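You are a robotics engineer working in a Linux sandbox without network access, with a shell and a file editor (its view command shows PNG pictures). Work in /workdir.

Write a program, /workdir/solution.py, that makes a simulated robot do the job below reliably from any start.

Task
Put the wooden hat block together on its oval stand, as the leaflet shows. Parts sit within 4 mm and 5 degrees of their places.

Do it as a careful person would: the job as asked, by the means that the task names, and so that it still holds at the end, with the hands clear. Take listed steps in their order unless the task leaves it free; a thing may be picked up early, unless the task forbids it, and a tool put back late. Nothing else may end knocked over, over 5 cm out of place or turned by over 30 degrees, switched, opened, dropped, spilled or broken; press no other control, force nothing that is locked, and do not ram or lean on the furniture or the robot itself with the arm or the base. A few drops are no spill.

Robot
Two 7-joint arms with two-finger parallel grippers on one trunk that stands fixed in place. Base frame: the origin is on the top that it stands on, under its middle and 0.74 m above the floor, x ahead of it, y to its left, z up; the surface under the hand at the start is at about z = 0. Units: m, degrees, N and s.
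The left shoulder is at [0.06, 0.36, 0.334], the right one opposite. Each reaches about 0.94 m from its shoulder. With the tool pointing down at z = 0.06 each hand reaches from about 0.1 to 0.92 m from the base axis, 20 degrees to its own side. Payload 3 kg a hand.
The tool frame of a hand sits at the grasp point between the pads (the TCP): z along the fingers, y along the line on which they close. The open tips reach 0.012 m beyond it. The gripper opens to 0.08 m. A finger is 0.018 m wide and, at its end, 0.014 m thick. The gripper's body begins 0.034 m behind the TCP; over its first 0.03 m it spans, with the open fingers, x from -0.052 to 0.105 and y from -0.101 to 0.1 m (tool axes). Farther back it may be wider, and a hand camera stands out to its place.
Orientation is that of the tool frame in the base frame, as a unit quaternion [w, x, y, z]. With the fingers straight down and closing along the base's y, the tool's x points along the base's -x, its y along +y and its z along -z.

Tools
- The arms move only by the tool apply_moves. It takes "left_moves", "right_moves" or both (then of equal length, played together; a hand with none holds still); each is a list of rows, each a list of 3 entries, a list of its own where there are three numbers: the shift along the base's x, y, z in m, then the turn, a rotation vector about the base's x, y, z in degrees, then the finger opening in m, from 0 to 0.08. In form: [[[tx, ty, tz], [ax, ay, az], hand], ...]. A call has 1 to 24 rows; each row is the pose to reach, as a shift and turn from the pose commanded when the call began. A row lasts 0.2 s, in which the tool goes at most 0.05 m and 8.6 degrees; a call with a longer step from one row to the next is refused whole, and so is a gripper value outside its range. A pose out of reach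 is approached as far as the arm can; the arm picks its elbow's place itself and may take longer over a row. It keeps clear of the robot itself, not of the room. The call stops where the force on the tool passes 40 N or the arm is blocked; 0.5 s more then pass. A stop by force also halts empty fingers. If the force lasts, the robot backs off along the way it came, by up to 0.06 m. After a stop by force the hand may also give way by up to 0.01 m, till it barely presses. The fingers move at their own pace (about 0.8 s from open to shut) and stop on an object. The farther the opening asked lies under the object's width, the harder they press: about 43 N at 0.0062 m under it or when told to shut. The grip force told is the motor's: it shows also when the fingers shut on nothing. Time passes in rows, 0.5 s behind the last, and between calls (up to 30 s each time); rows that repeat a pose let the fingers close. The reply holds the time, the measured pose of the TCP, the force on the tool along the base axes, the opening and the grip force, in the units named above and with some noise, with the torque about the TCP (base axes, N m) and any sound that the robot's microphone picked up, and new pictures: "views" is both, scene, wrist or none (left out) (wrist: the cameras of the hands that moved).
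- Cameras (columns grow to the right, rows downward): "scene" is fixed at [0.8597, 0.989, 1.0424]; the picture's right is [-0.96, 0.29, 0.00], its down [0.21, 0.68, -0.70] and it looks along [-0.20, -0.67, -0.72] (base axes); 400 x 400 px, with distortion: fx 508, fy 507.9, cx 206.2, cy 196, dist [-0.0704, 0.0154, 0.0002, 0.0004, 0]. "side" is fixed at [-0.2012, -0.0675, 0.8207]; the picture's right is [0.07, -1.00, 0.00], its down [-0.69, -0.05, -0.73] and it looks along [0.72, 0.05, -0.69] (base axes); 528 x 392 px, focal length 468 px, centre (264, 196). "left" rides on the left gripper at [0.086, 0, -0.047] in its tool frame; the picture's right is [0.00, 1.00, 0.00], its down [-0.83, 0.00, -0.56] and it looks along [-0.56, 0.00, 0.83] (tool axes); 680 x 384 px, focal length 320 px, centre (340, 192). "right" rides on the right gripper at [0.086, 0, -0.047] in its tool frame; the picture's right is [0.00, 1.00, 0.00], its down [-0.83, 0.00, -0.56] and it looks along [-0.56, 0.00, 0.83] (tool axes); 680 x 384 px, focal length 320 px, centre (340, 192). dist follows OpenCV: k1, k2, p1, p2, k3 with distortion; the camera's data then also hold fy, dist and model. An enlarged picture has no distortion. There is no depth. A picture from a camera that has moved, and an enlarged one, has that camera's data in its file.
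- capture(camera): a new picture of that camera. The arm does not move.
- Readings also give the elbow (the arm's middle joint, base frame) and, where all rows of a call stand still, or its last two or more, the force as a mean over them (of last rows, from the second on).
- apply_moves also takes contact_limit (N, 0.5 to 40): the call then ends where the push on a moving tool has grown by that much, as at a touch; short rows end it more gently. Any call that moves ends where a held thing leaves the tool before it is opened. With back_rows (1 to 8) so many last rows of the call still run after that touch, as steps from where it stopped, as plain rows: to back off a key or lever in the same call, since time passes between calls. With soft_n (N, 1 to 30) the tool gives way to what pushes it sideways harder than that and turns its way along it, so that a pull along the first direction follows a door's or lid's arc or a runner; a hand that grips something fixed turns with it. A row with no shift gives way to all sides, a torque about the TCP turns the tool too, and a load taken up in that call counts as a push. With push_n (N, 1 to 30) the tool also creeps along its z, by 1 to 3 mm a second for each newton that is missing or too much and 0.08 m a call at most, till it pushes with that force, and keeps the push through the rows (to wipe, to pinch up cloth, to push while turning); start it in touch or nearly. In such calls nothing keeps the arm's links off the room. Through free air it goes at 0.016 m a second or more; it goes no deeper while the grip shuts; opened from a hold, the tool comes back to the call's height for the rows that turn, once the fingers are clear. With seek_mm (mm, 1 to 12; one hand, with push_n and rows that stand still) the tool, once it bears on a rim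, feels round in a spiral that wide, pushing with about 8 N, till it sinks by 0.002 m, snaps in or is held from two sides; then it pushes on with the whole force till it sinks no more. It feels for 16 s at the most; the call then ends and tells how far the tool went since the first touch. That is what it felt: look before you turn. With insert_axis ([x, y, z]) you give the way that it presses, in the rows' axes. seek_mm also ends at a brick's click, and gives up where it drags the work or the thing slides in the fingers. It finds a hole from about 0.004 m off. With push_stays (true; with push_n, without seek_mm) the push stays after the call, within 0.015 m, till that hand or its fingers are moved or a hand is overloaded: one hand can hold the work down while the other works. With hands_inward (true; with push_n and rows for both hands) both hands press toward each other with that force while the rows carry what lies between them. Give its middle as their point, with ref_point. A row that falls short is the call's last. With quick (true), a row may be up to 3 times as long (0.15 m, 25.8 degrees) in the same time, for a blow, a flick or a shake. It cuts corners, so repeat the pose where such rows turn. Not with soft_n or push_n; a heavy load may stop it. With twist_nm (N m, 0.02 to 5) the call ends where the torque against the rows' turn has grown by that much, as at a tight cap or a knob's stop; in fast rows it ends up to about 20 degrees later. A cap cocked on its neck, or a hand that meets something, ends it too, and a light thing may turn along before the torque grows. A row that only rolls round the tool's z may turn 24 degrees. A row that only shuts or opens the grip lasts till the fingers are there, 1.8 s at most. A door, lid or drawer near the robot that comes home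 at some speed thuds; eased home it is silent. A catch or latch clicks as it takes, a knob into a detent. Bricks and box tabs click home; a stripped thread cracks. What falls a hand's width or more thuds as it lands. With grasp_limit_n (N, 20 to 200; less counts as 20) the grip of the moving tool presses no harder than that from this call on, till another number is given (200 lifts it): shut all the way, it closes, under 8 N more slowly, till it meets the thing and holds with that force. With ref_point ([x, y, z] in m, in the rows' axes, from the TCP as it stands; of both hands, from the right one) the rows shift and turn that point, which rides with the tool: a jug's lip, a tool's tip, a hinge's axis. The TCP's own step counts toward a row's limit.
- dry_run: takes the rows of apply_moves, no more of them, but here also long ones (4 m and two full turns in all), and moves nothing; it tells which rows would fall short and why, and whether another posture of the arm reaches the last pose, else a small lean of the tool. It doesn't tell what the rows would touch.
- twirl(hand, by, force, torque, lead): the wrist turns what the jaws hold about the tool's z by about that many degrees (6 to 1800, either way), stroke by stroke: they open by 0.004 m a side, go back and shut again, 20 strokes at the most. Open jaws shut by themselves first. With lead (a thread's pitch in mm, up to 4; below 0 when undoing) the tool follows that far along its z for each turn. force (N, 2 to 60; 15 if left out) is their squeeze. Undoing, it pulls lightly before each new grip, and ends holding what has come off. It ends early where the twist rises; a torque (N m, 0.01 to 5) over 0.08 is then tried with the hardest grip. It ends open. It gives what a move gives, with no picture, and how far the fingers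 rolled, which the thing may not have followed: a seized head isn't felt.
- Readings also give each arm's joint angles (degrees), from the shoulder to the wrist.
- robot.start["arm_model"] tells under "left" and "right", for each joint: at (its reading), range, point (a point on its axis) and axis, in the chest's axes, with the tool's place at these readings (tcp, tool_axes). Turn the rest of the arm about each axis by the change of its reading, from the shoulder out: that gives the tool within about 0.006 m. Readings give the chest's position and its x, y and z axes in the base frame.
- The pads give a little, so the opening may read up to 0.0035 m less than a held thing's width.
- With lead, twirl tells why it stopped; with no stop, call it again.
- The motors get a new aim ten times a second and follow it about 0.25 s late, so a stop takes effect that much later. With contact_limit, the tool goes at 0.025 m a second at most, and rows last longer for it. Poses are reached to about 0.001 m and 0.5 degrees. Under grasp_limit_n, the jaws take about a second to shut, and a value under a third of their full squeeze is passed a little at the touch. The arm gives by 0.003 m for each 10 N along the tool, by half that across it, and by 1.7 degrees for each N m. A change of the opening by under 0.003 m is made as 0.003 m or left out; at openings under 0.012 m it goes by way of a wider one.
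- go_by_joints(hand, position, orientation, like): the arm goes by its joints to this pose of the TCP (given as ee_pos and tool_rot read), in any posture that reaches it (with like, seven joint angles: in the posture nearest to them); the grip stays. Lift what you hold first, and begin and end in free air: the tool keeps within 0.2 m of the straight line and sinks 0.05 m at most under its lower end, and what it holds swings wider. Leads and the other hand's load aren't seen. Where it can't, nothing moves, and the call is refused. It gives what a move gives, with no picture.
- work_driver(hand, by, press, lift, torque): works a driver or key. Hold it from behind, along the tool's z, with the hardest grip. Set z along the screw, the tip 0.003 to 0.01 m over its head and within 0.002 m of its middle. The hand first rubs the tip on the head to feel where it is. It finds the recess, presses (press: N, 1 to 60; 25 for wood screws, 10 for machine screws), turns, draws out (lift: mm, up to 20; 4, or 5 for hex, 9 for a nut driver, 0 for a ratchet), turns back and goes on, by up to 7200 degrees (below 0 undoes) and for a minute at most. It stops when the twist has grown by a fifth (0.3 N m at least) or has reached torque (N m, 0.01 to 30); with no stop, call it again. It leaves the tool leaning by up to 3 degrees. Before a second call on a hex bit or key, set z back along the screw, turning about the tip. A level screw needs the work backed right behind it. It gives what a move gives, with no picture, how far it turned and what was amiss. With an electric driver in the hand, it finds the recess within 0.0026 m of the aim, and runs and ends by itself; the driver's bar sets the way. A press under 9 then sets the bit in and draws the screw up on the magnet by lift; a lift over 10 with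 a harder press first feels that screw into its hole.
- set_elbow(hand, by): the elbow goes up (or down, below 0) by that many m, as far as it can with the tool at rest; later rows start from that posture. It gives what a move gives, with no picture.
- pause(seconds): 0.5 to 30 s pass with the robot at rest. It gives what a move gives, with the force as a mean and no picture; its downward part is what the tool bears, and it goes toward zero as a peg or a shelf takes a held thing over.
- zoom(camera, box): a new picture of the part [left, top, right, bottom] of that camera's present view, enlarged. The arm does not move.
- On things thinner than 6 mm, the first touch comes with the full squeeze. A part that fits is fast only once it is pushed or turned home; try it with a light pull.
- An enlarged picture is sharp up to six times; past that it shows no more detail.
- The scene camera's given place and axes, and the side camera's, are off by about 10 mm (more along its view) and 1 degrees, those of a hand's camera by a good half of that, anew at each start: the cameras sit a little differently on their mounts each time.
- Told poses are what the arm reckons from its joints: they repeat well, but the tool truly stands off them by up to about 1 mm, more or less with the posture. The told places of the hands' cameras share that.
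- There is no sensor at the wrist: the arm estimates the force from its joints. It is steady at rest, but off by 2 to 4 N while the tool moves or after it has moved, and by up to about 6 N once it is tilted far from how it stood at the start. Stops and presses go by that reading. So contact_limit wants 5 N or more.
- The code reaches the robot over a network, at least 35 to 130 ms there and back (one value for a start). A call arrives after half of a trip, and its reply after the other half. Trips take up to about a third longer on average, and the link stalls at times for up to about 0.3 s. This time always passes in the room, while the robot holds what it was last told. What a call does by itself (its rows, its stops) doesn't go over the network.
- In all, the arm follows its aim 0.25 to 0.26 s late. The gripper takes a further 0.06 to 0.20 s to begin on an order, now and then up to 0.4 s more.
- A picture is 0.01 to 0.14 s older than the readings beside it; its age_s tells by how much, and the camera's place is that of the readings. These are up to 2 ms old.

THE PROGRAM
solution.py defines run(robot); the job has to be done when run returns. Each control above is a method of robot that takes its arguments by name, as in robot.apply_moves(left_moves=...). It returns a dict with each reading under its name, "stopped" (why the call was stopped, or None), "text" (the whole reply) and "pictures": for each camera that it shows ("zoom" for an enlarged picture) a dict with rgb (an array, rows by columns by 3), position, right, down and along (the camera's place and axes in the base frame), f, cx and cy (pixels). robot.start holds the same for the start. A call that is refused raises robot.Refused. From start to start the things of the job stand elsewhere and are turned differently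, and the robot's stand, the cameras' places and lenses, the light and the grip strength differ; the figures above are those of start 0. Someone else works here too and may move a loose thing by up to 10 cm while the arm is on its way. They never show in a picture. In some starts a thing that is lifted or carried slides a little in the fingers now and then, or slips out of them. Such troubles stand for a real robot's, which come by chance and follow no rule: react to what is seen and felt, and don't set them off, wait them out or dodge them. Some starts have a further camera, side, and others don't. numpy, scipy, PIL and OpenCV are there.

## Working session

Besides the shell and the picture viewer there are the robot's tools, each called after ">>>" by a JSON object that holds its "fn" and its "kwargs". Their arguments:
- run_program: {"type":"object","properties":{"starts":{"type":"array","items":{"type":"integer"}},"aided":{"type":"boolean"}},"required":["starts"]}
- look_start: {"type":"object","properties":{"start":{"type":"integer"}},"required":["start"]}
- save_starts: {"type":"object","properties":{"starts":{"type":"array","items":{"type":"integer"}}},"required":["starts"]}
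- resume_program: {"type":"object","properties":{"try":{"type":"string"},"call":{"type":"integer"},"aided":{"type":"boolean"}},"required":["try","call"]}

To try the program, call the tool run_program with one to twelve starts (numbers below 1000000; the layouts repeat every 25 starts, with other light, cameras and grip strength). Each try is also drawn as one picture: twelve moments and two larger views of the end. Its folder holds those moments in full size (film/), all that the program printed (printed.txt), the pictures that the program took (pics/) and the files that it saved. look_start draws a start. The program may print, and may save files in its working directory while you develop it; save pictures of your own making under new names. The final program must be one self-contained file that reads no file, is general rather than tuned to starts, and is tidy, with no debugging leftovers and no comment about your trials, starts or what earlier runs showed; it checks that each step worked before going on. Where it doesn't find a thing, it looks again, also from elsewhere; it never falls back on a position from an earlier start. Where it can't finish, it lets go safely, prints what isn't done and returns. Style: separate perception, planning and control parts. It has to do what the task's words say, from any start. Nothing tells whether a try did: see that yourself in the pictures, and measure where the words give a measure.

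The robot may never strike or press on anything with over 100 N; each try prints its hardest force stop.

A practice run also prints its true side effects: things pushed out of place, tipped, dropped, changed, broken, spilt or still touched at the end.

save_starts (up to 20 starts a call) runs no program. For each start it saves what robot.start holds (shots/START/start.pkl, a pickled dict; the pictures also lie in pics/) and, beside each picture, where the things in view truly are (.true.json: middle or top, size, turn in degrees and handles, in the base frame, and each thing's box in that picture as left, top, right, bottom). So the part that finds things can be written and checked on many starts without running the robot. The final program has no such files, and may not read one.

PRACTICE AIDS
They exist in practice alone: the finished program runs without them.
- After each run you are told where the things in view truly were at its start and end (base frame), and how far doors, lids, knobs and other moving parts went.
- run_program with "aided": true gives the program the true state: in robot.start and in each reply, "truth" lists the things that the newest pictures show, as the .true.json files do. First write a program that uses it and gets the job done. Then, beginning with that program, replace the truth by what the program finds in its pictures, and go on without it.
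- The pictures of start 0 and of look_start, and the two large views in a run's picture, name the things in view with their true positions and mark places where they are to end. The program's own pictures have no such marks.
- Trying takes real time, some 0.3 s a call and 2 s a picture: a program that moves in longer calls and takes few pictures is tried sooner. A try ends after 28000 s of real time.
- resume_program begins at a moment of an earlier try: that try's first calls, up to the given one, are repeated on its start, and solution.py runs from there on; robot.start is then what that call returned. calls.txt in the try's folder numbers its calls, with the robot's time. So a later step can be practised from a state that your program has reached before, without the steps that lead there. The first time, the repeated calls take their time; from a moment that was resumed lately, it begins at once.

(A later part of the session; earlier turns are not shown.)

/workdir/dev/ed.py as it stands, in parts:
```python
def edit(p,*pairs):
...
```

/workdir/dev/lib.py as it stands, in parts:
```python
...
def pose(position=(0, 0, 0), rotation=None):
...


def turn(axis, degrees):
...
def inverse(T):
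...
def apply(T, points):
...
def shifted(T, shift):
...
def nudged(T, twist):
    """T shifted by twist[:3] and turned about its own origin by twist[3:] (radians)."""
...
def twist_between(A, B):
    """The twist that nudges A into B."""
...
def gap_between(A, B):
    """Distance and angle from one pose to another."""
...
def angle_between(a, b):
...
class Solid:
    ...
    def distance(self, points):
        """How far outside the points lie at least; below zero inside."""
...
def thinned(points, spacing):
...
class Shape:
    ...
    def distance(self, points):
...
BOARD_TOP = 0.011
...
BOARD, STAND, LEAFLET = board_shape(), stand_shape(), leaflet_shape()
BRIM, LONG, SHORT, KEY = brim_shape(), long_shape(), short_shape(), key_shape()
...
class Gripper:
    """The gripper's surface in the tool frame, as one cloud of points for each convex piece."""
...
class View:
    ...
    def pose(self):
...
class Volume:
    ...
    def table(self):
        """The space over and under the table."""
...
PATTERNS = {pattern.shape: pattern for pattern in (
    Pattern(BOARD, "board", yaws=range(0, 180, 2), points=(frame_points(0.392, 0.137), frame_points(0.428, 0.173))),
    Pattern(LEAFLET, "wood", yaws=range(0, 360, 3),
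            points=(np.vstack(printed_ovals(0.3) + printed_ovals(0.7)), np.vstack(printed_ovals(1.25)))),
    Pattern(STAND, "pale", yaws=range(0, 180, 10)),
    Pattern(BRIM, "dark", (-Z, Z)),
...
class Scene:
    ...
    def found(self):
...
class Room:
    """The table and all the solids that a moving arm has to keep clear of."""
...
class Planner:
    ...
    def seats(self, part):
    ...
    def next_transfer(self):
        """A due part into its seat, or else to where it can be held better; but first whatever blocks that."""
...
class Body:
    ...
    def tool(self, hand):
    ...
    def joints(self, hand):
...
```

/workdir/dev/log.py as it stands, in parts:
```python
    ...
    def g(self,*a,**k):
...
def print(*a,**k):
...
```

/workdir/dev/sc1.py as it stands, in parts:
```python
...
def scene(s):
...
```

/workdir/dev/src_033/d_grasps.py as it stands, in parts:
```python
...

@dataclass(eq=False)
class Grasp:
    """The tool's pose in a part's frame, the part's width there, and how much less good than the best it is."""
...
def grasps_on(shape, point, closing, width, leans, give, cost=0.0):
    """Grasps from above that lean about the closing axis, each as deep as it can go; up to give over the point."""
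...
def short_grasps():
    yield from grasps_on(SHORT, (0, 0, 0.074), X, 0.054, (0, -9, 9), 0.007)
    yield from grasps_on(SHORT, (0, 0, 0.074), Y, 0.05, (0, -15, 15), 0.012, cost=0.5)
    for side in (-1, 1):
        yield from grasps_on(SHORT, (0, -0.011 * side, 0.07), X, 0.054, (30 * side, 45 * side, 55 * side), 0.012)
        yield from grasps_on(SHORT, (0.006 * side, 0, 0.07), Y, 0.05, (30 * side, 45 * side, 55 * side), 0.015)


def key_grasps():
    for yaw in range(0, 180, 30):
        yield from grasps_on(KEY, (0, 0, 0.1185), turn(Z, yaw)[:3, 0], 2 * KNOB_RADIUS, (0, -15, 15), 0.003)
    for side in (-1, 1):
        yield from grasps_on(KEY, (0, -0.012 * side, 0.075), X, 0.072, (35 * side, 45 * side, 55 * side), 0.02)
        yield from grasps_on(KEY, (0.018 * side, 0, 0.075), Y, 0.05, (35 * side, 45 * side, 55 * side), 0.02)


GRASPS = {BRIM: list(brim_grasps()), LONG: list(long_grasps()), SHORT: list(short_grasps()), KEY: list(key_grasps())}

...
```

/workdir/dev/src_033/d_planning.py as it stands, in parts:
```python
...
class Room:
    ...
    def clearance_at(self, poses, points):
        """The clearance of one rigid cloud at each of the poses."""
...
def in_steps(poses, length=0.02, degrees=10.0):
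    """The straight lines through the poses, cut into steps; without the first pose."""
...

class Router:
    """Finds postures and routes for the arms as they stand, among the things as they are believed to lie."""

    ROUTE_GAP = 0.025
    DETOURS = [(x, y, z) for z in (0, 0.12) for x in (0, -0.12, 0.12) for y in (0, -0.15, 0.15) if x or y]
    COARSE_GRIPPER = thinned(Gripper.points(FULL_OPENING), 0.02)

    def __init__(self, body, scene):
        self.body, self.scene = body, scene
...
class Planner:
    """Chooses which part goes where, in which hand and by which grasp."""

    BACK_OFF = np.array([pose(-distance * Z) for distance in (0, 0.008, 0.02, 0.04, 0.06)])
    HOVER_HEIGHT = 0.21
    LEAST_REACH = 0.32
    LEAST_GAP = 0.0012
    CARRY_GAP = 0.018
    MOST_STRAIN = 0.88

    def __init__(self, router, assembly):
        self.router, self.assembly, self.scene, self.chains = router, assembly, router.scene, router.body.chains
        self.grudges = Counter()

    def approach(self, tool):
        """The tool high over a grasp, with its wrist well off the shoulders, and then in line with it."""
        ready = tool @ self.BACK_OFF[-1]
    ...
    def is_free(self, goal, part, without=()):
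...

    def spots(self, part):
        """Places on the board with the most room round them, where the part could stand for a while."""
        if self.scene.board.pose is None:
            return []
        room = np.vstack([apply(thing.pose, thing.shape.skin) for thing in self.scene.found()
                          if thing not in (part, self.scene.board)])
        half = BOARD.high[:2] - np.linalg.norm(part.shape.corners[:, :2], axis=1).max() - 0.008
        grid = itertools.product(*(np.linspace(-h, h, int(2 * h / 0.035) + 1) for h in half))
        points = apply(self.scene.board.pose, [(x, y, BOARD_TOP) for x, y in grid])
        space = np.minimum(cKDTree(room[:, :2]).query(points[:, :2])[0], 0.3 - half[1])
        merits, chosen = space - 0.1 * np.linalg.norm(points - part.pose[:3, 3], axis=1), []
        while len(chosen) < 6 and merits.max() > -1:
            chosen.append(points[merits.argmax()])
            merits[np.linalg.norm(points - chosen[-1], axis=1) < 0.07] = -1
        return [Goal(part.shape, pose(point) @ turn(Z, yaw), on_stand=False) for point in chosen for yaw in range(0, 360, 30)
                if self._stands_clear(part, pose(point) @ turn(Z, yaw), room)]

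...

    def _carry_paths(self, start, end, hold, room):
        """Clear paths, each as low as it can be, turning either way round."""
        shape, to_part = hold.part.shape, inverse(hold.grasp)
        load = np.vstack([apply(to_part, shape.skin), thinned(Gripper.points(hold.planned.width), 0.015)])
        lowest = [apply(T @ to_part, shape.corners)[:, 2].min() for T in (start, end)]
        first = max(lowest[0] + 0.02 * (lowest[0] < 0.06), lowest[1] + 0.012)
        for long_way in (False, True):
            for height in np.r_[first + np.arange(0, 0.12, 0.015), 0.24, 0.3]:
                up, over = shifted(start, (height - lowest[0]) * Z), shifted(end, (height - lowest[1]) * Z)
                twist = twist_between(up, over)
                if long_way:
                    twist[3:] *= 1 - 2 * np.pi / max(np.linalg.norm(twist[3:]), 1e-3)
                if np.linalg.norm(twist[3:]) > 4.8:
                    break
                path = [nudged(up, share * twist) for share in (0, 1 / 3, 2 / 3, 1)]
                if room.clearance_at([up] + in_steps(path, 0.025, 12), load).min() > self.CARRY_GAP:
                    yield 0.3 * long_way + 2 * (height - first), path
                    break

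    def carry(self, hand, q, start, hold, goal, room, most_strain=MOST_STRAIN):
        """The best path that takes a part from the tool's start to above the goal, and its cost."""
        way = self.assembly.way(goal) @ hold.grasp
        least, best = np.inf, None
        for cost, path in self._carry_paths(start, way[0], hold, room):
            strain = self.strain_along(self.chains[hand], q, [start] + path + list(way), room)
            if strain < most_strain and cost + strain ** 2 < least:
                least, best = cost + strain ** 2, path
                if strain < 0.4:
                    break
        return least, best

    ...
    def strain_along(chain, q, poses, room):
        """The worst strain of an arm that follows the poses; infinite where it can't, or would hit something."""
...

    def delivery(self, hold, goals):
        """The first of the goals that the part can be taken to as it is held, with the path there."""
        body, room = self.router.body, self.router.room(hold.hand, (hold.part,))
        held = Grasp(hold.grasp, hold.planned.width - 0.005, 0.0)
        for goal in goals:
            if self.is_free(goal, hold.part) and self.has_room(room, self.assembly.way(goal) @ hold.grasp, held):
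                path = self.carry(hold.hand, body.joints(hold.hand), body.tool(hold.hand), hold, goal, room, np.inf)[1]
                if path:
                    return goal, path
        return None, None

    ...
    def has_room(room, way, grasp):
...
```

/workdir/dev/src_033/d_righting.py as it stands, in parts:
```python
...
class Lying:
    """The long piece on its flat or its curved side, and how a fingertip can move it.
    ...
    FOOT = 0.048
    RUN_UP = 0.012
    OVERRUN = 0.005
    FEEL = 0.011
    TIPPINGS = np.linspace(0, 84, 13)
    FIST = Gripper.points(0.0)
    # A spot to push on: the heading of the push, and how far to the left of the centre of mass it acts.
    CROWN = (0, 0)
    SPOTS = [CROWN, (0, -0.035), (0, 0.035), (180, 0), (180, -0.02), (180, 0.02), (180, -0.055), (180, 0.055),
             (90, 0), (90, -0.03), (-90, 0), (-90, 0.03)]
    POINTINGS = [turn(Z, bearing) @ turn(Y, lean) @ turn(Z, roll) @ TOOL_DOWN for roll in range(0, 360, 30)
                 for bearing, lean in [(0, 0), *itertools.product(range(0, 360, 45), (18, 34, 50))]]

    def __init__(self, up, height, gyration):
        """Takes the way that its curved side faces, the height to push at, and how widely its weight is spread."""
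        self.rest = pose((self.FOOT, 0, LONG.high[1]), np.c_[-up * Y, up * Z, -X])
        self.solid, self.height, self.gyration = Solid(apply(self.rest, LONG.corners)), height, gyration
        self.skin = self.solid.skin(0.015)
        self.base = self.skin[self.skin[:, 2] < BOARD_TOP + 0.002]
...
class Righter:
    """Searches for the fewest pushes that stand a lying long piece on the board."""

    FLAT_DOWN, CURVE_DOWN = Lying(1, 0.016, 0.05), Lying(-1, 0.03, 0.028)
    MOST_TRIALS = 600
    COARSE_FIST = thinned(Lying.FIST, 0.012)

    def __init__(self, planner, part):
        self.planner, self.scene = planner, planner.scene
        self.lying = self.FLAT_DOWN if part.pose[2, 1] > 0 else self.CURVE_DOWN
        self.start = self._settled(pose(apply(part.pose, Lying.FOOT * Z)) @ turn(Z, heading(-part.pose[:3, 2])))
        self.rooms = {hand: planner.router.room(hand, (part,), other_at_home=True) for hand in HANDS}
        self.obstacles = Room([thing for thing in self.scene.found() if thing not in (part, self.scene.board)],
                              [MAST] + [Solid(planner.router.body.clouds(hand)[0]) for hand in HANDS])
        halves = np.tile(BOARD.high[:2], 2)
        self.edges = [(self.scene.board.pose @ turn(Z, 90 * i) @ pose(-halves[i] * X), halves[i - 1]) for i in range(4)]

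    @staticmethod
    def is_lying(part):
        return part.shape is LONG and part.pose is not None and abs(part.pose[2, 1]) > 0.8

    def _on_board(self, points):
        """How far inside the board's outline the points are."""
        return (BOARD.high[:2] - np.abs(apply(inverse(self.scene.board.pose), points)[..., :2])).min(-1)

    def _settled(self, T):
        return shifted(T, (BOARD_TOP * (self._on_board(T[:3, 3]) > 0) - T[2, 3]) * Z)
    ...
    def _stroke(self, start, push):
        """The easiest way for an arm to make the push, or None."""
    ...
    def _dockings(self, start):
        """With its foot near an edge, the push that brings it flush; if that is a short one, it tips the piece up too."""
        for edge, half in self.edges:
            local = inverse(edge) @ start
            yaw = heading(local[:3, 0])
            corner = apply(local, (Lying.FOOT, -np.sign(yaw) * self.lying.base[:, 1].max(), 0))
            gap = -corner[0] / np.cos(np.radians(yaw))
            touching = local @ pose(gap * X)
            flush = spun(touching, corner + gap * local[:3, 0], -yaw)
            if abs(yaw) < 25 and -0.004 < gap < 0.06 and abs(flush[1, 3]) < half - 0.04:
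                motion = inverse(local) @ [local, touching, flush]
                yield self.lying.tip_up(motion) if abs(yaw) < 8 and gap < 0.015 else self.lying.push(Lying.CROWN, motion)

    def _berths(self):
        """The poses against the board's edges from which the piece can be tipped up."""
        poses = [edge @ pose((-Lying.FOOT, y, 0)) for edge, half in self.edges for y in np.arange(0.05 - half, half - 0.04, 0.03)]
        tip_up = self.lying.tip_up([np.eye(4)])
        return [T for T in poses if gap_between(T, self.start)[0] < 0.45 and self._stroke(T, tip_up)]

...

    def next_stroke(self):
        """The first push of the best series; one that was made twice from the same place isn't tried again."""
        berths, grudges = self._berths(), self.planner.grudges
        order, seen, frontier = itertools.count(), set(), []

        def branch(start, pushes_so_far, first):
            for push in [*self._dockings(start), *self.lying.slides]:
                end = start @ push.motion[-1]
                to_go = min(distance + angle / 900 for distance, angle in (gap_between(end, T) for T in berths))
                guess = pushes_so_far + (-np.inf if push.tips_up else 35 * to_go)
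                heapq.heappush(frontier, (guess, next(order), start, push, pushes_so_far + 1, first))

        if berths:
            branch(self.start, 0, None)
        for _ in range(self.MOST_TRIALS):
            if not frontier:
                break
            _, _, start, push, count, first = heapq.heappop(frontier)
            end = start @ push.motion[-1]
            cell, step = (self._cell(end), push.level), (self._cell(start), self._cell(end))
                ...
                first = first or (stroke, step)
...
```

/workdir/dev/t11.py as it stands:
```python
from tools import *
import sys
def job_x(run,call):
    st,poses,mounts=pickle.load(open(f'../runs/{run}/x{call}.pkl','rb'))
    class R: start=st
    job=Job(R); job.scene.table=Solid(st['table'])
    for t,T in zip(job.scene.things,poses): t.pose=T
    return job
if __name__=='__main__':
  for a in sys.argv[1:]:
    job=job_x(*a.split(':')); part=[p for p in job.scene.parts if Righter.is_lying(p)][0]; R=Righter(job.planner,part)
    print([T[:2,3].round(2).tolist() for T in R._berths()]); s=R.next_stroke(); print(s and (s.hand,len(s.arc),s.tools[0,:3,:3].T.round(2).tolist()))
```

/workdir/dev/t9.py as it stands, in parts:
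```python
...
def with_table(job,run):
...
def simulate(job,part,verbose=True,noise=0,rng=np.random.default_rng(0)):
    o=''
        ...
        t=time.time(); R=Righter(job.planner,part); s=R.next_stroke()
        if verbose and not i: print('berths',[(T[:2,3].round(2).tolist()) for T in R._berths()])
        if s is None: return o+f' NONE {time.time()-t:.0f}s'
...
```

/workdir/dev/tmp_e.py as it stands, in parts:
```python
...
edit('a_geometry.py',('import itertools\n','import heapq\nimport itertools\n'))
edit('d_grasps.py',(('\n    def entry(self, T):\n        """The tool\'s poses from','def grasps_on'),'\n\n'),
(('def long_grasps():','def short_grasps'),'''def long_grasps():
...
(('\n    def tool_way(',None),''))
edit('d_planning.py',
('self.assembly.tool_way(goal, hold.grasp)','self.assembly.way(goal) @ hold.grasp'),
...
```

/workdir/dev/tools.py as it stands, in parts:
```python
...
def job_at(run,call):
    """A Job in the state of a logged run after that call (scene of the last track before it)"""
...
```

```bash
cd /workdir/dev; export OMP_NUM_THREADS=1 OPENBLAS_NUM_THREADS=1; cat ed.py; python - <<'E'
from ed import edit
edit('d_righting.py',
("""    SPOTS = [CROWN, (0, -0.035), (0, 0.035), (180, 0), (180, -0.02), (180, 0.02), (180, -0.055), (180, 0.055),
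             (90, 0), (90, -0.03), (-90, 0), (-90, 0.03)]
""","""    SPOTS = [CROWN, (0, -0.035), (0, 0.035), (180, 0), (180, -0.02), (180, 0.02), (180, -0.055), (180, 0.055), (90, 0), (-90, 0)]
"""),
("MOST_TRIALS = 600","MOST_TRIALS = 400"),
("""the push that brings it flush; if that is a short one, it tips the piece up too.""","""the push that brings it flush; if that is a short one, it can tip the piece up too."""),
("""                yield self.lying.tip_up(motion) if abs(yaw) < 8 and gap < 0.015 else self.lying.push(Lying.CROWN, motion)
""","""                yield self.lying.push(Lying.CROWN, motion)
                if abs(yaw) < 8 and gap < 0.015:
                    yield self.lying.tip_up(motion)
"""),
(("    def _berths(self):","    @staticmethod\n    def _cell"),'''    def _berths(self, edge, half):
        """The poses against one of the board's edges from which the piece can be tipped up."""
        poses = [edge @ pose((-Lying.FOOT, y, 0)) for y in np.arange(0.05 - half, half - 0.04, 0.03)]
        tip_up = self.lying.tip_up([np.eye(4)])
        return [T for T in poses if gap_between(T, self.start)[0] < 0.45 and self._stroke(T, tip_up)]

    @staticmethod
    def _to_go(T, berths):
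        return min(distance + angle / 900 for distance, angle in (gap_between(T, berth) for berth in berths))

'''),
(("    def next_stroke(self):","        for _ in range(self.MOST_TRIALS):"),'''    def next_stroke(self):
        """The first push on the way to the nearest edge that the piece can be brought to and tipped up at."""
        edges = [berths for edge, half in self.edges if (berths := self._berths(edge, half))]
        for berths in sorted(edges, key=lambda berths: self._to_go(self.start, berths)):
            if stroke := self._first_stroke(berths):
                return stroke
        return None

    def _first_stroke(self, berths):
        """The first push of the best series; one that was made twice from the same place isn't tried again."""
        order, seen, frontier, grudges = itertools.count(), set(), [], self.planner.grudges

        def branch(start, pushes_so_far, first):
            for push in [*self._dockings(start), *self.lying.slides]:
                guess = -np.inf if push.tips_up else pushes_so_far + 35 * self._to_go(start @ push.motion[-1], berths)
                heapq.heappush(frontier, (guess, next(order), start, push, pushes_so_far + 1, first))

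        branch(self.start, 0, None)
'''))
E
sed -n 195,245p ../src/d_righting.py; python build.py rec.py log.py; sed -i "s/print('berths',\[(T\[:2,3\].round(2).tolist()) for T in R._berths()\])/print('berths',[T[:2,3].round(2).tolist() for e in R.edges for T in R._berths(*e)])/" t9.py
cat > t13.py <<'E'
from t9 import *
from t11 import job_x
job=job_x('035_start8',243); part=[p for p in job.scene.parts if Righter.is_lying(p)][0]
print(simulate(job,part))
E
(python t13.py > o1.txt 2>&1; python t9.py 019_start8:94 >> o1.txt 2>&1) & python t9.py 1 019_start12:124 > o2.txt 2>&1; wait; cat o1.txt o2.txt
```

```text
def edit(p,*pairs):
    p='/workdir/src/'+p; s=open(p).read()
    for a,b in pairs:
        if isinstance(a,tuple):
            i=s.index(a[0]); j=s.index(a[1],i) if a[1] else len(s); s=s[:i]+b+s[j:]
        else:
            assert a in s,a; s=s.replace(a,b)
    open(p,'w').write(s)
    def _berths(self, edge, half):
        """The poses against one of the board's edges from which the piece can be tipped up."""
        poses = [edge @ pose((-Lying.FOOT, y, 0)) for y in np.arange(0.05 - half, half - 0.04, 0.03)]
        tip_up = self.lying.tip_up([np.eye(4)])
        return [T for T in poses if gap_between(T, self.start)[0] < 0.45 and self._stroke(T, tip_up)]

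    @staticmethod
    def _to_go(T, berths):
        return min(distance + angle / 900 for distance, angle in (gap_between(T, berth) for berth in berths))

    @staticmethod
    def _cell(T):
        return (*np.round(T[:3, 3] / 0.012), round(heading(T[:3, 0]) / 8))

    def next_stroke(self):
        """The first push on the way to the nearest edge that the piece can be brought to and tipped up at."""
        edges = [berths for edge, half in self.edges if (berths := self._berths(edge, half))]
        for berths in sorted(edges, key=lambda berths: self._to_go(self.start, berths)):
            if stroke := self._first_stroke(berths):
                return stroke
        return None

    def _first_stroke(self, berths):
        """The first push of the best series; one that was made twice from the same place isn't tried again."""
        order, seen, frontier, grudges = itertools.count(), set(), [], self.planner.grudges

        def branch(start, pushes_so_far, first):
            for push in [*self._dockings(start), *self.lying.slides]:
                guess = -np.inf if push.tips_up else pushes_so_far + 35 * self._to_go(start @ push.motion[-1], berths)
                heapq.heappush(frontier, (guess, next(order), start, push, pushes_so_far + 1, first))

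        branch(self.start, 0, None)
        for _ in range(self.MOST_TRIALS):
            if not frontier:
                break
            _, _, start, push, count, first = heapq.heappop(frontier)
            end = start @ push.motion[-1]
            cell, step = (self._cell(end), push.level), (self._cell(start), self._cell(end))
            if cell not in seen and grudges[step] < 2 and (stroke := self._stroke(start, push)):
                first = first or (stroke, step)
                if push.tips_up:
                    grudges[first[1]] += 1
                    return first[0]
                seen.add(cell)
                branch(self._settled(end), count, first)
        return None
berths [[0.42, 0.53], [0.45, 0.53], [0.32, 0.29], [0.32, 0.32]]
[0.3   0.299 0.   ] 5 right 6 [0.311 0.181 0.042] [-0.  0. -1.] -> [0.307 0.223 0.042] 41s
[0.298 0.324 0.   ] 5 left 6 [0.283 0.435 0.038] [-0.5 -0.6 -0.6] -> [0.289 0.358 0.038] 10s
[0.303 0.264 0.   ] 5 right 5 [0.218 0.269 0.042] [-0.2 -0.2 -1. ] -> [0.248 0.285 0.042] 6s
[0.315 0.27  0.   ] -2 right tip [0.226 0.28  0.046] [-0.3  0.  -1. ] -> [0.249 0.28  0.046] 5s
r41 l10 r6 r5 UP True
berths [[0.42, 0.53], [0.45, 0.53], [0.31, 0.29], [0.32, 0.32]]
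[0.279 0.378 0.   ] -5 right 6 [0.268 0.261 0.042] [-0.  0. -1.] -> [0.276 0.337 0.042] 188s
[0.284 0.438 0.   ] -5 left 6 [0.369 0.479 0.04 ] [-0.4 -0.4 -0.8] -> [0.335 0.496 0.04 ] 47s
[0.281 0.438 0.   ] 9 left 6 [0.267 0.558 0.04 ] [-0.6 -0.1 -0.8] -> [0.28  0.482 0.04 ] 14s
[0.29  0.378 0.   ] 9 left 6 [0.267 0.488 0.038] [-0.4 -0.6 -0.6] -> [0.279 0.412 0.038] 14s
[0.3   0.319 0.   ] 9 left 6 [0.277 0.429 0.038] [-0.4 -0.6 -0.6] -> [0.289 0.353 0.038] 11s
[0.309 0.26  0.   ] 9 right 5 [0.225 0.259 0.042] [-0.2 -0.3 -1. ] -> [0.248 0.283 0.042] 6s
[0.314 0.269 0.   ] -1 right tip [0.225 0.279 0.046] [-0.3  0.  -1. ] -> [0.248 0.278 0.046] 6s
019_start8:94 r188 l47 l14 l14 l11 r6 r6 UP True
berths [[0.42, 0.44], [0.45, 0.44], [0.33, -0.2]]
[0.321 0.226 0.   ] 0 right 6 [0.323 0.108 0.042] [-0.  0. -1.] -> [0.322 0.185 0.042] 47s
[0.32  0.286 0.   ] 0 right 6 [0.322 0.168 0.042] [-0.  0. -1.] -> [0.321 0.245 0.042] 31s
[0.32  0.346 0.   ] 0 right 6 [0.321 0.228 0.042] [-0.  0. -1.] -> [0.321 0.305 0.042] 30s
[0.319 0.406 0.   ] 0 left 6 [0.228 0.449 0.038] [ 0.  -0.8 -0.6] -> [0.298 0.481 0.038] 28s
[0.333 0.402 0.   ] -36 right 6 [0.386 0.337 0.042] [ 0.  0. -1.] -> [0.315 0.355 0.042] 14s
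[0.318 0.423 0.   ] -74 left 6 [0.339 0.518 0.039] [-0.3 -0.1 -1. ] -> [0.364 0.486 0.039] 11s
[0.319 0.417 0.   ] -89 right 6 [0.321 0.337 0.039] [ 0.2  0.2 -1. ] -> [0.321 0.379 0.039] 6s
[0.319 0.442 0.   ] -90 left 6 [0.198 0.45  0.038] [ 0.  -0.8 -0.6] -> [0.275 0.45  0.038] 5s
[0.379 0.442 0.   ] -90 left 6 [0.258 0.45  0.038] [ 0.  -0.8 -0.6] -> [0.335 0.451 0.038] 4s
[0.439 0.443 0.   ] -90 left tip [0.445 0.533 0.044] [-0.2  0.2 -1. ] -> [0.444 0.51  0.044] 3s
1 r47 r31 r30 l28 r14 l11 r6 l5 l4 l3 UP True
berths [[0.43, 0.54], [0.46, 0.54], [0.49, 0.54], [0.52, 0.54], [0.33, 0.44]]
[0.298 0.456 0.   ] -45 left 6 [0.391 0.435 0.03 ] [-0.2 -0.2 -1. ] -> [0.355 0.498 0.03 ] 17s
[0.279 0.468 0.   ] -16 left 5 [0.198 0.497 0.026] [-0.2 -0.5 -0.8] -> [0.257 0.451 0.026] 5s
[0.326 0.444 0.   ] -1 left tip [0.24  0.451 0.026] [-0.  -0.6 -0.8] -> [0.263 0.451 0.026] 4s
019_start12:124 l17 l5 l4 UP True
```

```bash
cd /workdir/dev; export OMP_NUM_THREADS=1 OPENBLAS_NUM_THREADS=1; python - <<'E'
from ed import edit
edit('d_planning.py',
("@dataclass\nclass Transfer:",'''class Load:
    """A part in the fingers, and the clear paths for the tool that carries it."""

    GAP = 0.018

    def __init__(self, hold, room):
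        shape, to_part = hold.part.shape, inverse(hold.grasp)
        self.room, self.corners = room, apply(to_part, shape.corners)
        self.points = np.vstack([apply(to_part, shape.skin), thinned(Gripper.points(hold.planned.width), 0.015)])

    def bottom(self, tool):
        return apply(tool, self.corners)[:, 2].min()

    def at_height(self, tool, height):
        return shifted(tool, (height - self.bottom(tool)) * Z)

    def clearance(self, path):
        return self.room.clearance_at([path[0], *in_steps(path, 0.025, 12)], self.points).min()

    def level_paths(self, start, end):
        """Paths that rise at the start, each no higher than it must, turning either way round; with their costs."""
        first = max(self.bottom(start) + 0.02 * (self.bottom(start) < 0.06), self.bottom(end) + 0.012)
        for long_way in (False, True):
            for height in np.r_[first + np.arange(0, 0.12, 0.015), 0.24, 0.3]:
                up = self.at_height(start, height)
                twist = twist_between(up, self.at_height(end, height))
                if long_way:
                    twist[3:] *= 1 - 2 * np.pi / max(np.linalg.norm(twist[3:]), 1e-3)
                if np.linalg.norm(twist[3:]) > 4.8:
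                    break
                path = [nudged(up, share * twist) for share in (0, 1 / 3, 2 / 3, 1)]
                if self.clearance(path) > self.GAP:
                    yield 0.3 * long_way + 2 * (height - first), path
                    break

    def low_paths(self, start, level, stages):
        """Paths that end like the level one, but stay just over the board as far as a stage, and only rise there."""
        low = self.at_height(start, max(self.bottom(start), BOARD_TOP + self.GAP + 0.002))
        rise, gap = (level[0] - low)[2, 3] * Z, min(self.GAP, self.clearance([low]) - 0.002)
        turning = [T[:3, :3] for T in level]
        for stage in stages if rise[2] > 0.015 and gap > 0.006 else []:
            stage = np.r_[stage[:2], low[2, 3]]
            for before, after in ((turning, turning[-1:] * 2), (turning[:1] * 2, turning)):
                first, second = laid_out(before, low[:3, 3], stage), laid_out(after, stage + rise, level[-1][:3, 3])
                if self.clearance([first[-1], second[0]]) > self.GAP and self.clearance(first) > gap:
                    if self.clearance(second) > self.GAP:
                        yield first + second


@dataclass
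class Transfer:'''),
("class Router:",'''def laid_out(rotations, start, end):
    """Poses with those rotations, spread evenly along a line."""
    return [pose(point, rotation) for point, rotation in zip(np.linspace(start, end, len(rotations)), rotations)]


class Router:'''),
("    CARRY_GAP = 0.018\n",""),
(("    def _carry_paths(","    def carry("),""),
("self._carry_paths(start, way[0], hold, room)","Load(hold, room).level_paths(start, way[0])"),
("""        half = BOARD.high[:2] - np.linalg.norm(part.shape.corners[:, :2], axis=1).max() - 0.008
        grid = itertools.product(*(np.linspace(-h, h, int(2 * h / 0.035) + 1) for h in half))
        points = apply(self.scene.board.pose, [(x, y, BOARD_TOP) for x, y in grid])
        space = np.minimum(cKDTree(room[:, :2]).query(points[:, :2])[0], 0.3 - half[1])
""","""        margin = np.linalg.norm(part.shape.corners[:, :2], axis=1).max() + 0.008
        points = self.board_points(margin)
        space = np.minimum(cKDTree(room[:, :2]).query(points[:, :2])[0], 0.145 + margin)
"""),
("""        if self.scene.board.pose is None:
            return []
        room = np.vstack""","""        if self.scene.board.pose is None:
            return []
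        room = np.vstack"""),
("    def spots(self, part):",'''    def board_points(self, margin):
        grid = itertools.product(*(np.linspace(-h, h, int(2 * h / 0.035) + 1) for h in BOARD.high[:2] - margin))
        return apply(self.scene.board.pose, [(x, y, BOARD_TOP) for x, y in grid])

    def spots(self, part):'''),
(("    def delivery(self","    @staticmethod\n    def has_room"),'''    def stages(self, start, end):
        """Better places than the start to lift a part high: nearer to its goal, and farther from the table's edge."""
        if self.scene.board.pose is None:
            return []
        points = np.vstack([start[:3, 3], self.board_points(0.02)])
        to_start, to_end = (np.linalg.norm((points - T[:3, 3])[:, :2], axis=1) for T in (start, end))
        risks = to_end + 0.2 * to_start + 1.5 * np.maximum(self.scene.table.distance(points) + 0.2, 0)
        return points[[i for i in risks.argsort() if risks[i] < risks[0] - 0.01]]

    def delivery(self, hold, goals):
        """The first of the goals that the part can be taken to as it is held, and a path there that keeps it low."""
        hand, body = hold.hand, self.router.body
        chain, q, start, room = self.chains[hand], body.joints(hand), body.tool(hand), self.router.room(hand, (hold.part,))
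        held = Grasp(hold.grasp, hold.planned.width - 0.005, 0.0)
        for goal in goals:
            way = self.assembly.way(goal) @ hold.grasp
            if self.is_free(goal, hold.part) and self.has_room(room, way, held):
                if level := self.carry(hand, q, start, hold, goal, room, np.inf)[1]:
                    lows = Load(hold, room).low_paths(start, level, self.stages(start, way[0]))
                    easy = (path for path in lows if self.strain_along(chain, q, [start, *path, *way], room) < self.MOST_STRAIN)
                    return goal, next(easy, level)
        return None, None

'''))
edit('d_grasps.py',
("""(30 * side, 45 * side, 55 * side), 0.015)
""","""(30 * side, 45 * side, 55 * side), 0.015)
        yield from grasps_on(SHORT, (0, -0.005 * side, 0.068), X, 0.054, (70 * side, 83 * side), 0.005)
        yield from grasps_on(SHORT, (0.008 * side, 0, 0.07), Y, 0.05, (70 * side, 83 * side), 0.005)
"""),
("""Y, 0.05, (35 * side, 45 * side, 55 * side), 0.02)
""","""Y, 0.05, (35 * side, 45 * side, 55 * side), 0.02)
        yield from grasps_on(KEY, (0, -0.007 * side, 0.072), X, 0.072, (70 * side, 83 * side), 0.005)
        yield from grasps_on(KEY, (0.018 * side, 0, 0.072), Y, 0.05, (70 * side, 83 * side), 0.005)
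"""))
E
python build.py rec.py log.py; cat sc1.py; python - <<'E'
from tools import *
for s in (SHORT,KEY):
    print([(g.pose[:3,3].round(3).tolist(),round(angle_between(g.pose[:3,2],-Z))) for g in GRASPS[s] if angle_between(g.pose[:3,2],-Z)>60])
E
```

```text
from tools import *
def scene(s):
    path=f'../runs/{s}/rec.pkl'; D,shots=load(path)
    class R: start=D['start']
    job=Job(R)
    for t,T in zip(job.scene.things,pickle.load(open(path.replace('rec.pkl','scene.pkl'),'rb'))): t.pose=T
    return job
def entry(T,side,h,psi,flip,lean=45):
    floor=apply(T,LONG.corners)[:,2].min()
    u=turn(Z,psi)[:3,:3]@unit(side*T[:3,0]*[1,1,0]); p=apply(T,[side*.055,0,h]); p[2]=floor+.051
    zt=-u*np.sin(np.radians(lean))-Z*np.cos(np.radians(lean)); xt=flip*np.cross(Z,u)
    R=np.c_[xt,np.cross(zt,xt),zt]; G=Gripper.points(.08)
    for a in np.arange(.03,-.04,-.001):
        if LONG.distance(apply(inverse(T)@pose(p+(a-.001)*u,R),G)).min()<.0015: break
    return pose(p+a*u,R)
def iks(chain,T,n=40):
    rng=np.random.default_rng(0)
    q0=np.clip(chain.postures(T)[0][0]+rng.normal(size=(n,7))*[30,20,30,15,50,30,60],chain.low+5,chain.high-5); q0[0]=chain.postures(T)[0][0]
    q,ok=chain.follow(q0,np.tile(T,(n,1,1)),rounds=30,ease=.1); return q,ok
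if __name__=='__main__':
  for s in ('011_start1','011_start8'):
    job=scene(s); A=job.assembly
    part=[p for p in job.scene.parts if p.shape is LONG and p.pose[2,2]<.5][0]
    for p,seat in zip(job.scene.parts[:2],A.seats[BRIM]): p.pose=job.scene.stand.pose@seat.pose
    [p for p in job.scene.parts if p.shape is LONG and p is not part][0].pose=job.scene.stand.pose@A.seats[LONG][0].pose
    for hand in HANDS:
        room=job.router.room(hand,(part,),True); ch=job.body.chains[hand]
        for side,flip,psi in itertools.product((1,-1),(1,-1),(-20,0,20)):
            E=entry(part.pose,side,.055,psi,flip)
            g=Room([t for t in job.scene.found() if t is not part]).clearance_at(E@Planner.BACK_OFF,Gripper.points(.08)).min()
            if g<.001: continue
            q,ok=iks(ch,E); cl=room.clearance(*ch.balls(q)); st=np.where(ok&(cl>.005),ch.strain(q),9); i=st.argmin()
            if st[i]<9: print(s[-6:],hand,'from',(-E[:2,2]).round(1),'cam on','dome' if E[:3,0]@part.pose[:3,2]>0 else 'foot',f'gap {g*1e3:.0f} strain {st[i]:.2f} (first {st[0]:.2f}) cl {cl[i]*1e3:.0f}',q[i].round())
[([0.0, 0.005, 0.069], 70), ([0.0, 0.005, 0.069], 70), ([0.0, 0.005, 0.068], 83), ([0.0, 0.005, 0.068], 83), ([-0.008, 0.0, 0.071], 70), ([-0.008, 0.0, 0.071], 70), ([-0.008, 0.0, 0.07], 83), ([-0.008, 0.0, 0.07], 83), ([0.0, -0.005, 0.069], 70), ([0.0, -0.005, 0.069], 70), ([0.0, -0.005, 0.068], 83), ([0.0, -0.005, 0.068], 83), ([0.008, 0.0, 0.071], 70), ([0.008, 0.0, 0.071], 70), ([0.008, 0.0, 0.07], 83), ([0.008, 0.0, 0.07], 83)]
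[([0.0, 0.007, 0.073], 70), ([0.0, 0.007, 0.073], 70), ([0.0, 0.007, 0.072], 83), ([0.0, 0.007, 0.072], 83), ([-0.018, 0.0, 0.073], 70), ([-0.018, 0.0, 0.073], 70), ([-0.018, 0.0, 0.072], 83), ([-0.018, 0.0, 0.072], 83), ([0.0, -0.007, 0.073], 70), ([0.0, -0.007, 0.073], 70), ([0.0, -0.007, 0.072], 83), ([0.0, -0.007, 0.072], 83), ([0.018, 0.0, 0.073], 70), ([0.018, 0.0, 0.073], 70), ([0.018, 0.0, 0.072], 83), ([0.018, 0.0, 0.072], 83)]
```

```bash
cd /workdir/dev; export OMP_NUM_THREADS=1 OPENBLAS_NUM_THREADS=1; cat > t14.py <<'E'
from t9 import *
import re
for run in sys.argv[1:]:
    L=open(f'../runs/{run}/log.txt').read().split('\n'); table=None
    for l in L:
        if m:=re.match(r'#(\d+) .* 2r d\[0.0, 0.0, 12.0\].* o0 ',l):
            job=job_at(run,int(m[1])+1); table=job.scene.table=table or with_table(job,run).scene.table
            h=job.hold; t=time.time(); goal,path=job.planner.delivery(h,job.planner.seats(h.part)); t=time.time()-t
            if path is None: print(run,m[1],None); continue
            ld=Load(h,job.router.room(h.hand,(h.part,))); hs=[ld.bottom(T) for T in path]; k=int(np.argmax(np.array(hs)>.04))
            print(run[4:],m[1],h.part.shape.name[:2],f'{t:.1f}s',len(path),path[0][:2,3].round(2),'rise',path[k][:2,3].round(2),f'{hs[k]:.3f}',path[-1][:2,3].round(2),'turn hi',round(gap_between(path[k],path[-1])[1]),'lo',round(gap_between(path[k],path[0])[1]))
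E
cat > t15.py <<'E'
from t9 import *
run,call,shape,n=sys.argv[1],int(sys.argv[2]),{'s':SHORT,'k':KEY}[sys.argv[3]],int(sys.argv[4])
job=with_table(job_at(run,call),run); A=job.assembly; sc=job.scene; rng=np.random.default_rng(1)
part=[p for p in sc.parts if p.shape is shape][0]
for p,seat in zip([p for p in sc.parts if p.shape is SHORT],A.seats[SHORT]):
    if p is not part: p.pose=sc.stand.pose@seat.pose
bad=0
for i in range(n):
    while True:
        rest=PATTERNS[shape].rests[rng.integers(1,len(PATTERNS[shape].rests))]; T=turn(Z,rng.uniform(0,360))@rest
        xy=np.r_[rng.uniform(.28,.68),sc.stand.pose[1,3]+rng.uniform(-.3,.45),0]; T=shifted(T,(xy-apply(T,shape.middle))*[1,1,0])
        ins=(BOARD.high[:2]-np.abs(apply(inverse(sc.board.pose),apply(T,shape.corners))[:,:2])).min(-1)
        if ins.min()>-.02: T=shifted(T,BOARD_TOP*Z)
        elif ins.max()>0: continue
        if Room([t for t in sc.found() if t not in (part,sc.board)]).clearance_at(shifted(T,.003*Z),shape.skin).min()>.002: break
    part.pose=T; t=time.time(); tr=job.planner.next_transfer(); t=time.time()-t
    d=np.linalg.norm((xy-sc.stand.pose[:3,3])[:2])
    if not tr: bad+=1; print('NONE',xy[:2].round(2),f'd {d:.2f}','top',T[:2,2].round(1),'up',T[2,:3].round(),f'{t:.0f}s',flush=True)
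    else: print(f'{tr.hand[0]}{angle_between(tr.grasp.pose[:3,2],-Z):.0f}{"S" if tr.goal.on_stand else ""}/{t:.0f}s',end=' ',flush=True)
print('bad',bad,'of',n)
E
python t14.py 035_start18 035_start16 035_start12 > o1.txt 2>&1 & timeout 550 python t15.py 035_start12 285 s 40 > o2.txt 2>&1; wait; cat o1.txt o2.txt
```

```text
start18 27 br 0.2s 4 [ 0.51 -0.18] rise [ 0.51 -0.18] 0.078 [ 0.51 -0.04] turn hi 0 lo 0
start18 52 br 1.0s 6 [ 0.47 -0.34] rise [ 0.42 -0.1 ] 0.082 [0.5  0.19] turn hi 0 lo 179
start18 81 lo 0.4s 6 [0.38 0.32] rise [0.38 0.26] 0.078 [0.47 0.08] turn hi 13 lo 0
start18 105 lo 0.8s 6 [0.5  0.35] rise [0.5  0.33] 0.153 [0.56 0.08] turn hi 179 lo 0
start18 130 sh 0.7s 6 [0.61 0.35] rise [0.5  0.36] 0.150 [0.52 0.13] turn hi 0 lo 3
start18 154 sh 1.1s 6 [0.6  0.27] rise [0.42 0.26] 0.150 [0.51 0.02] turn hi 0 lo 176
start16 52 br 0.9s 6 [ 0.57 -0.3 ] rise [ 0.44 -0.1 ] 0.078 [0.5  0.18] turn hi 0 lo 180
start16 79 lo 0.5s 6 [0.35 0.34] rise [0.4  0.22] 0.078 [0.49 0.08] turn hi 92 lo 0
start16 103 lo 0.8s 4 [0.51 0.35] rise [0.51 0.35] 0.153 [0.57 0.08] turn hi 178 lo 0
start16 128 sh 0.4s 6 [0.59 0.31] rise [0.51 0.29] 0.150 [0.53 0.13] turn hi 0 lo 82
start16 153 sh 0.9s 6 [0.67 0.37] rise [0.47 0.25] 0.165 [0.53 0.02] turn hi 0 lo 29
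035_start16 179 None
035_start16 199 None
start12 27 br 0.9s 4 [ 0.52 -0.17] rise [ 0.52 -0.17] 0.078 [0.52 0.19] turn hi 180 lo 0
start12 81 br 1.2s 4 [ 0.52 -0.18] rise [ 0.52 -0.18] 0.077 [0.53 0.19] turn hi 180 lo 0
start12 107 lo 0.7s 6 [0.48 0.39] rise [0.47 0.29] 0.078 [0.56 0.08] turn hi 0 lo 1
start12 131 lo 0.7s 6 [0.35 0.39] rise [0.39 0.29] 0.041 [0.48 0.08] turn hi 0 lo 138
start12 264 lo 0.6s 6 [0.39 0.44] rise [0.39 0.22] 0.153 [0.48 0.08] turn hi 180 lo 0
start12 292 sh 0.4s 6 [0.65 0.28] rise [0.51 0.29] 0.149 [0.53 0.13] turn hi 79 lo 0
start12 381 sh 0.3s 6 [0.62 0.35] rise [0.47 0.26] 0.164 [0.53 0.14] turn hi 0 lo 3
NONE [0.34 0.49] d 0.45 top [-0.3 -1. ] up [0. 1. 0.] 9s
l45/2s NONE [0.29 0.34] d 0.35 top [-0.3  1. ] up [0. 1. 0.] 7s
l45/2s r45/1s NONE [0.59 0.24] d 0.17 top [ 0.7 -0.7] up [ 0. -1.  0.] 1s
l83/3s NONE [ 0.58 -0.11] d 0.20 top [-1.  -0.1] up [-1.  0.  0.] 0s
NONE [0.29 0.28] d 0.31 top [ 0.5 -0.8] up [ 0. -1.  0.] 0s
l83/2s l45/1s l45/1s NONE [ 0.56 -0.12] d 0.21 top [-0.1  1. ] up [1. 0. 0.] 3s
l45/1s l55/1s l45/2s NONE [ 0.33 -0.05] d 0.23 top [0.1 1. ] up [0. 1. 0.] 1s
l45/2s l45/1s r45/2s l45/1s l45/1s l45/10s r45/1s r45/2s l45/1s l45/1s NONE [0.31 0.5 ] d 0.48 top [-1.  -0.1] up [1. 0. 0.] 1s
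l45/1s r55/1s r45/1s l83/2s l45/1s l45/3s l0/2s r55/3s l45/1s l70/2s r83/7s l83/6s bad 8 of 40
```

```bash
cd /workdir/dev; export OMP_NUM_THREADS=1 OPENBLAS_NUM_THREADS=1; python - <<'E'
from ed import edit
edit('d_planning.py',
(("    def low_paths(","@dataclass\nclass Transfer"),'''    def low_paths(self, start, end, level, stages, risks):
        """Paths that go just over the board to a stage, turn there like the level path if they can, and only then rise.

        Those that leave the least to be done high up come first.
        """
        low = self.at_height(start, max(self.bottom(start), BOARD_TOP + self.GAP + 0.002))
        gap, angle = min(self.GAP, self.clearance([low]) - 0.002), gap_between(level[0], level[-1])[1]
        if gap < 0.006 or level[0][2, 3] < low[2, 3] + 0.015:
            return
        options = [(risk, stage, level) for risk, stage in zip(risks, stages)]
        options += [(risk + angle / 400, stage, level[:1]) for risk, stage in zip(risks, stages)]
        for risk, stage, turning in sorted(options, key=lambda option: option[0]):
            there = [pose([*stage[:2], low[2, 3]], T[:3, :3]) for T in turning]
            if risk > risks[0] + angle / 400 - 0.01:
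                return
            if self.clearance(there[:1]) > gap and self.clearance([low, *there]) > gap:
                yield from ([low, *there, *rest] for _, rest in self.level_paths(there[-1], end))


'''),
(("def laid_out(","class Router:"),""),
(("    def stages(self","    def delivery("),'''    def stages(self, start, end):
        """The start and other places to lift a part high at, and their risks: far from the goal or near the table's edge."""
        points = np.vstack([start[:3, 3], *([] if self.scene.board.pose is None else self.board_points(0.02))])
        to_start, to_end = (np.linalg.norm((points - T[:3, 3])[:, :2], axis=1) for T in (start, end))
        return points, to_end + 0.2 * to_start + 1.5 * np.maximum(self.scene.table.distance(points) + 0.2, 0)

'''),
("low_paths(start, level, self.stages(start, way[0]))","low_paths(start, way[0], level, *self.stages(start, way[0]))"))
E
python build.py rec.py log.py; python t14.py 035_start18 035_start16  > o1.txt 2>&1 & python t14.py 035_start12 035_start1 035_start8 > o2.txt 2>&1; wait; cat o1.txt o2.txt
```

```text
start18 27 br 0.1s 4 [ 0.51 -0.18] rise [ 0.51 -0.18] 0.078 [ 0.51 -0.04] turn hi 0 lo 0
start18 52 br 0.6s 9 [ 0.47 -0.34] rise [ 0.49 -0.24] 0.077 [0.5  0.19] turn hi 0 lo 179
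start18 81 lo 0.3s 9 [0.38 0.32] rise [0.38 0.29] 0.078 [0.47 0.08] turn hi 0 lo 13
start18 105 lo 0.4s 9 [0.5  0.35] rise [0.46 0.33] 0.153 [0.56 0.08] turn hi 0 lo 179
start18 130 sh 0.5s 9 [0.61 0.35] rise [0.5  0.36] 0.149 [0.52 0.13] turn hi 0 lo 3
start18 154 sh 0.6s 9 [0.6  0.27] rise [0.42 0.26] 0.149 [0.51 0.02] turn hi 0 lo 176
start16 52 br 0.5s 9 [ 0.57 -0.3 ] rise [ 0.48 -0.21] 0.077 [0.5  0.18] turn hi 0 lo 180
start16 79 lo 0.3s 9 [0.35 0.34] rise [0.35 0.34] 0.078 [0.49 0.08] turn hi 0 lo 92
start16 103 lo 0.5s 9 [0.51 0.35] rise [0.43 0.32] 0.153 [0.57 0.08] turn hi 0 lo 178
start16 128 sh 0.2s 9 [0.59 0.31] rise [0.51 0.29] 0.149 [0.53 0.13] turn hi 0 lo 82
start16 153 sh 0.4s 9 [0.67 0.37] rise [0.47 0.25] 0.164 [0.53 0.02] turn hi 0 lo 29
035_start16 179 None
035_start16 199 None
start12 27 br 1.0s 4 [ 0.52 -0.17] rise [ 0.52 -0.17] 0.078 [0.52 0.19] turn hi 180 lo 0
start12 81 br 0.6s 9 [ 0.52 -0.18] rise [ 0.5  -0.24] 0.077 [0.53 0.19] turn hi 0 lo 180
start12 107 lo 0.5s 9 [0.48 0.39] rise [0.47 0.29] 0.078 [0.56 0.08] turn hi 0 lo 1
start12 131 lo 0.4s 9 [0.35 0.39] rise [0.39 0.29] 0.041 [0.48 0.08] turn hi 0 lo 138
start12 264 lo 0.5s 9 [0.39 0.44] rise [0.47 0.33] 0.078 [0.48 0.08] turn hi 0 lo 180
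start12 292 sh 0.2s 9 [0.65 0.28] rise [0.51 0.29] 0.149 [0.53 0.13] turn hi 0 lo 79
start12 381 sh 0.2s 9 [0.62 0.35] rise [0.47 0.26] 0.164 [0.53 0.14] turn hi 0 lo 3
start1 27 br 0.7s 9 [ 0.59 -0.29] rise [ 0.59 -0.33] 0.078 [ 0.44 -0.02] turn hi 0 lo 87
start1 47 br 0.2s 9 [ 0.48 -0.38] rise [ 0.51 -0.23] 0.078 [ 0.67 -0.  ] turn hi 0 lo 70
start1 69 lo 0.3s 9 [0.51 0.26] rise [0.47 0.2 ] 0.138 [ 0.56 -0.05] turn hi 0 lo 96
start1 279 lo 1.6s 9 [0.43 0.39] rise [0.39 0.2 ] 0.154 [ 0.56 -0.05] turn hi 0 lo 180
start1 304 sh 7.3s 4 [0.61 0.18] rise [0.61 0.18] 0.164 [ 0.5  -0.02] turn hi 90 lo 0
start1 325 sh 0.2s 9 [0.67 0.26] rise [0.43 0.13] 0.149 [ 0.5  -0.02] turn hi 0 lo 114
start8 27 br 0.9s 4 [ 0.51 -0.18] rise [ 0.51 -0.18] 0.093 [0.52 0.19] turn hi 180 lo 0
start8 52 br 0.6s 9 [ 0.52 -0.29] rise [ 0.49 -0.14] 0.078 [0.52 0.19] turn hi 0 lo 24
start8 78 lo 0.4s 6 [0.46 0.39] rise [0.38 0.22] 0.079 [0.47 0.07] turn hi 19 lo 0
start8 98 lo 0.4s 9 [0.47 0.33] rise [0.46 0.32] 0.079 [0.47 0.07] turn hi 0 lo 14
```

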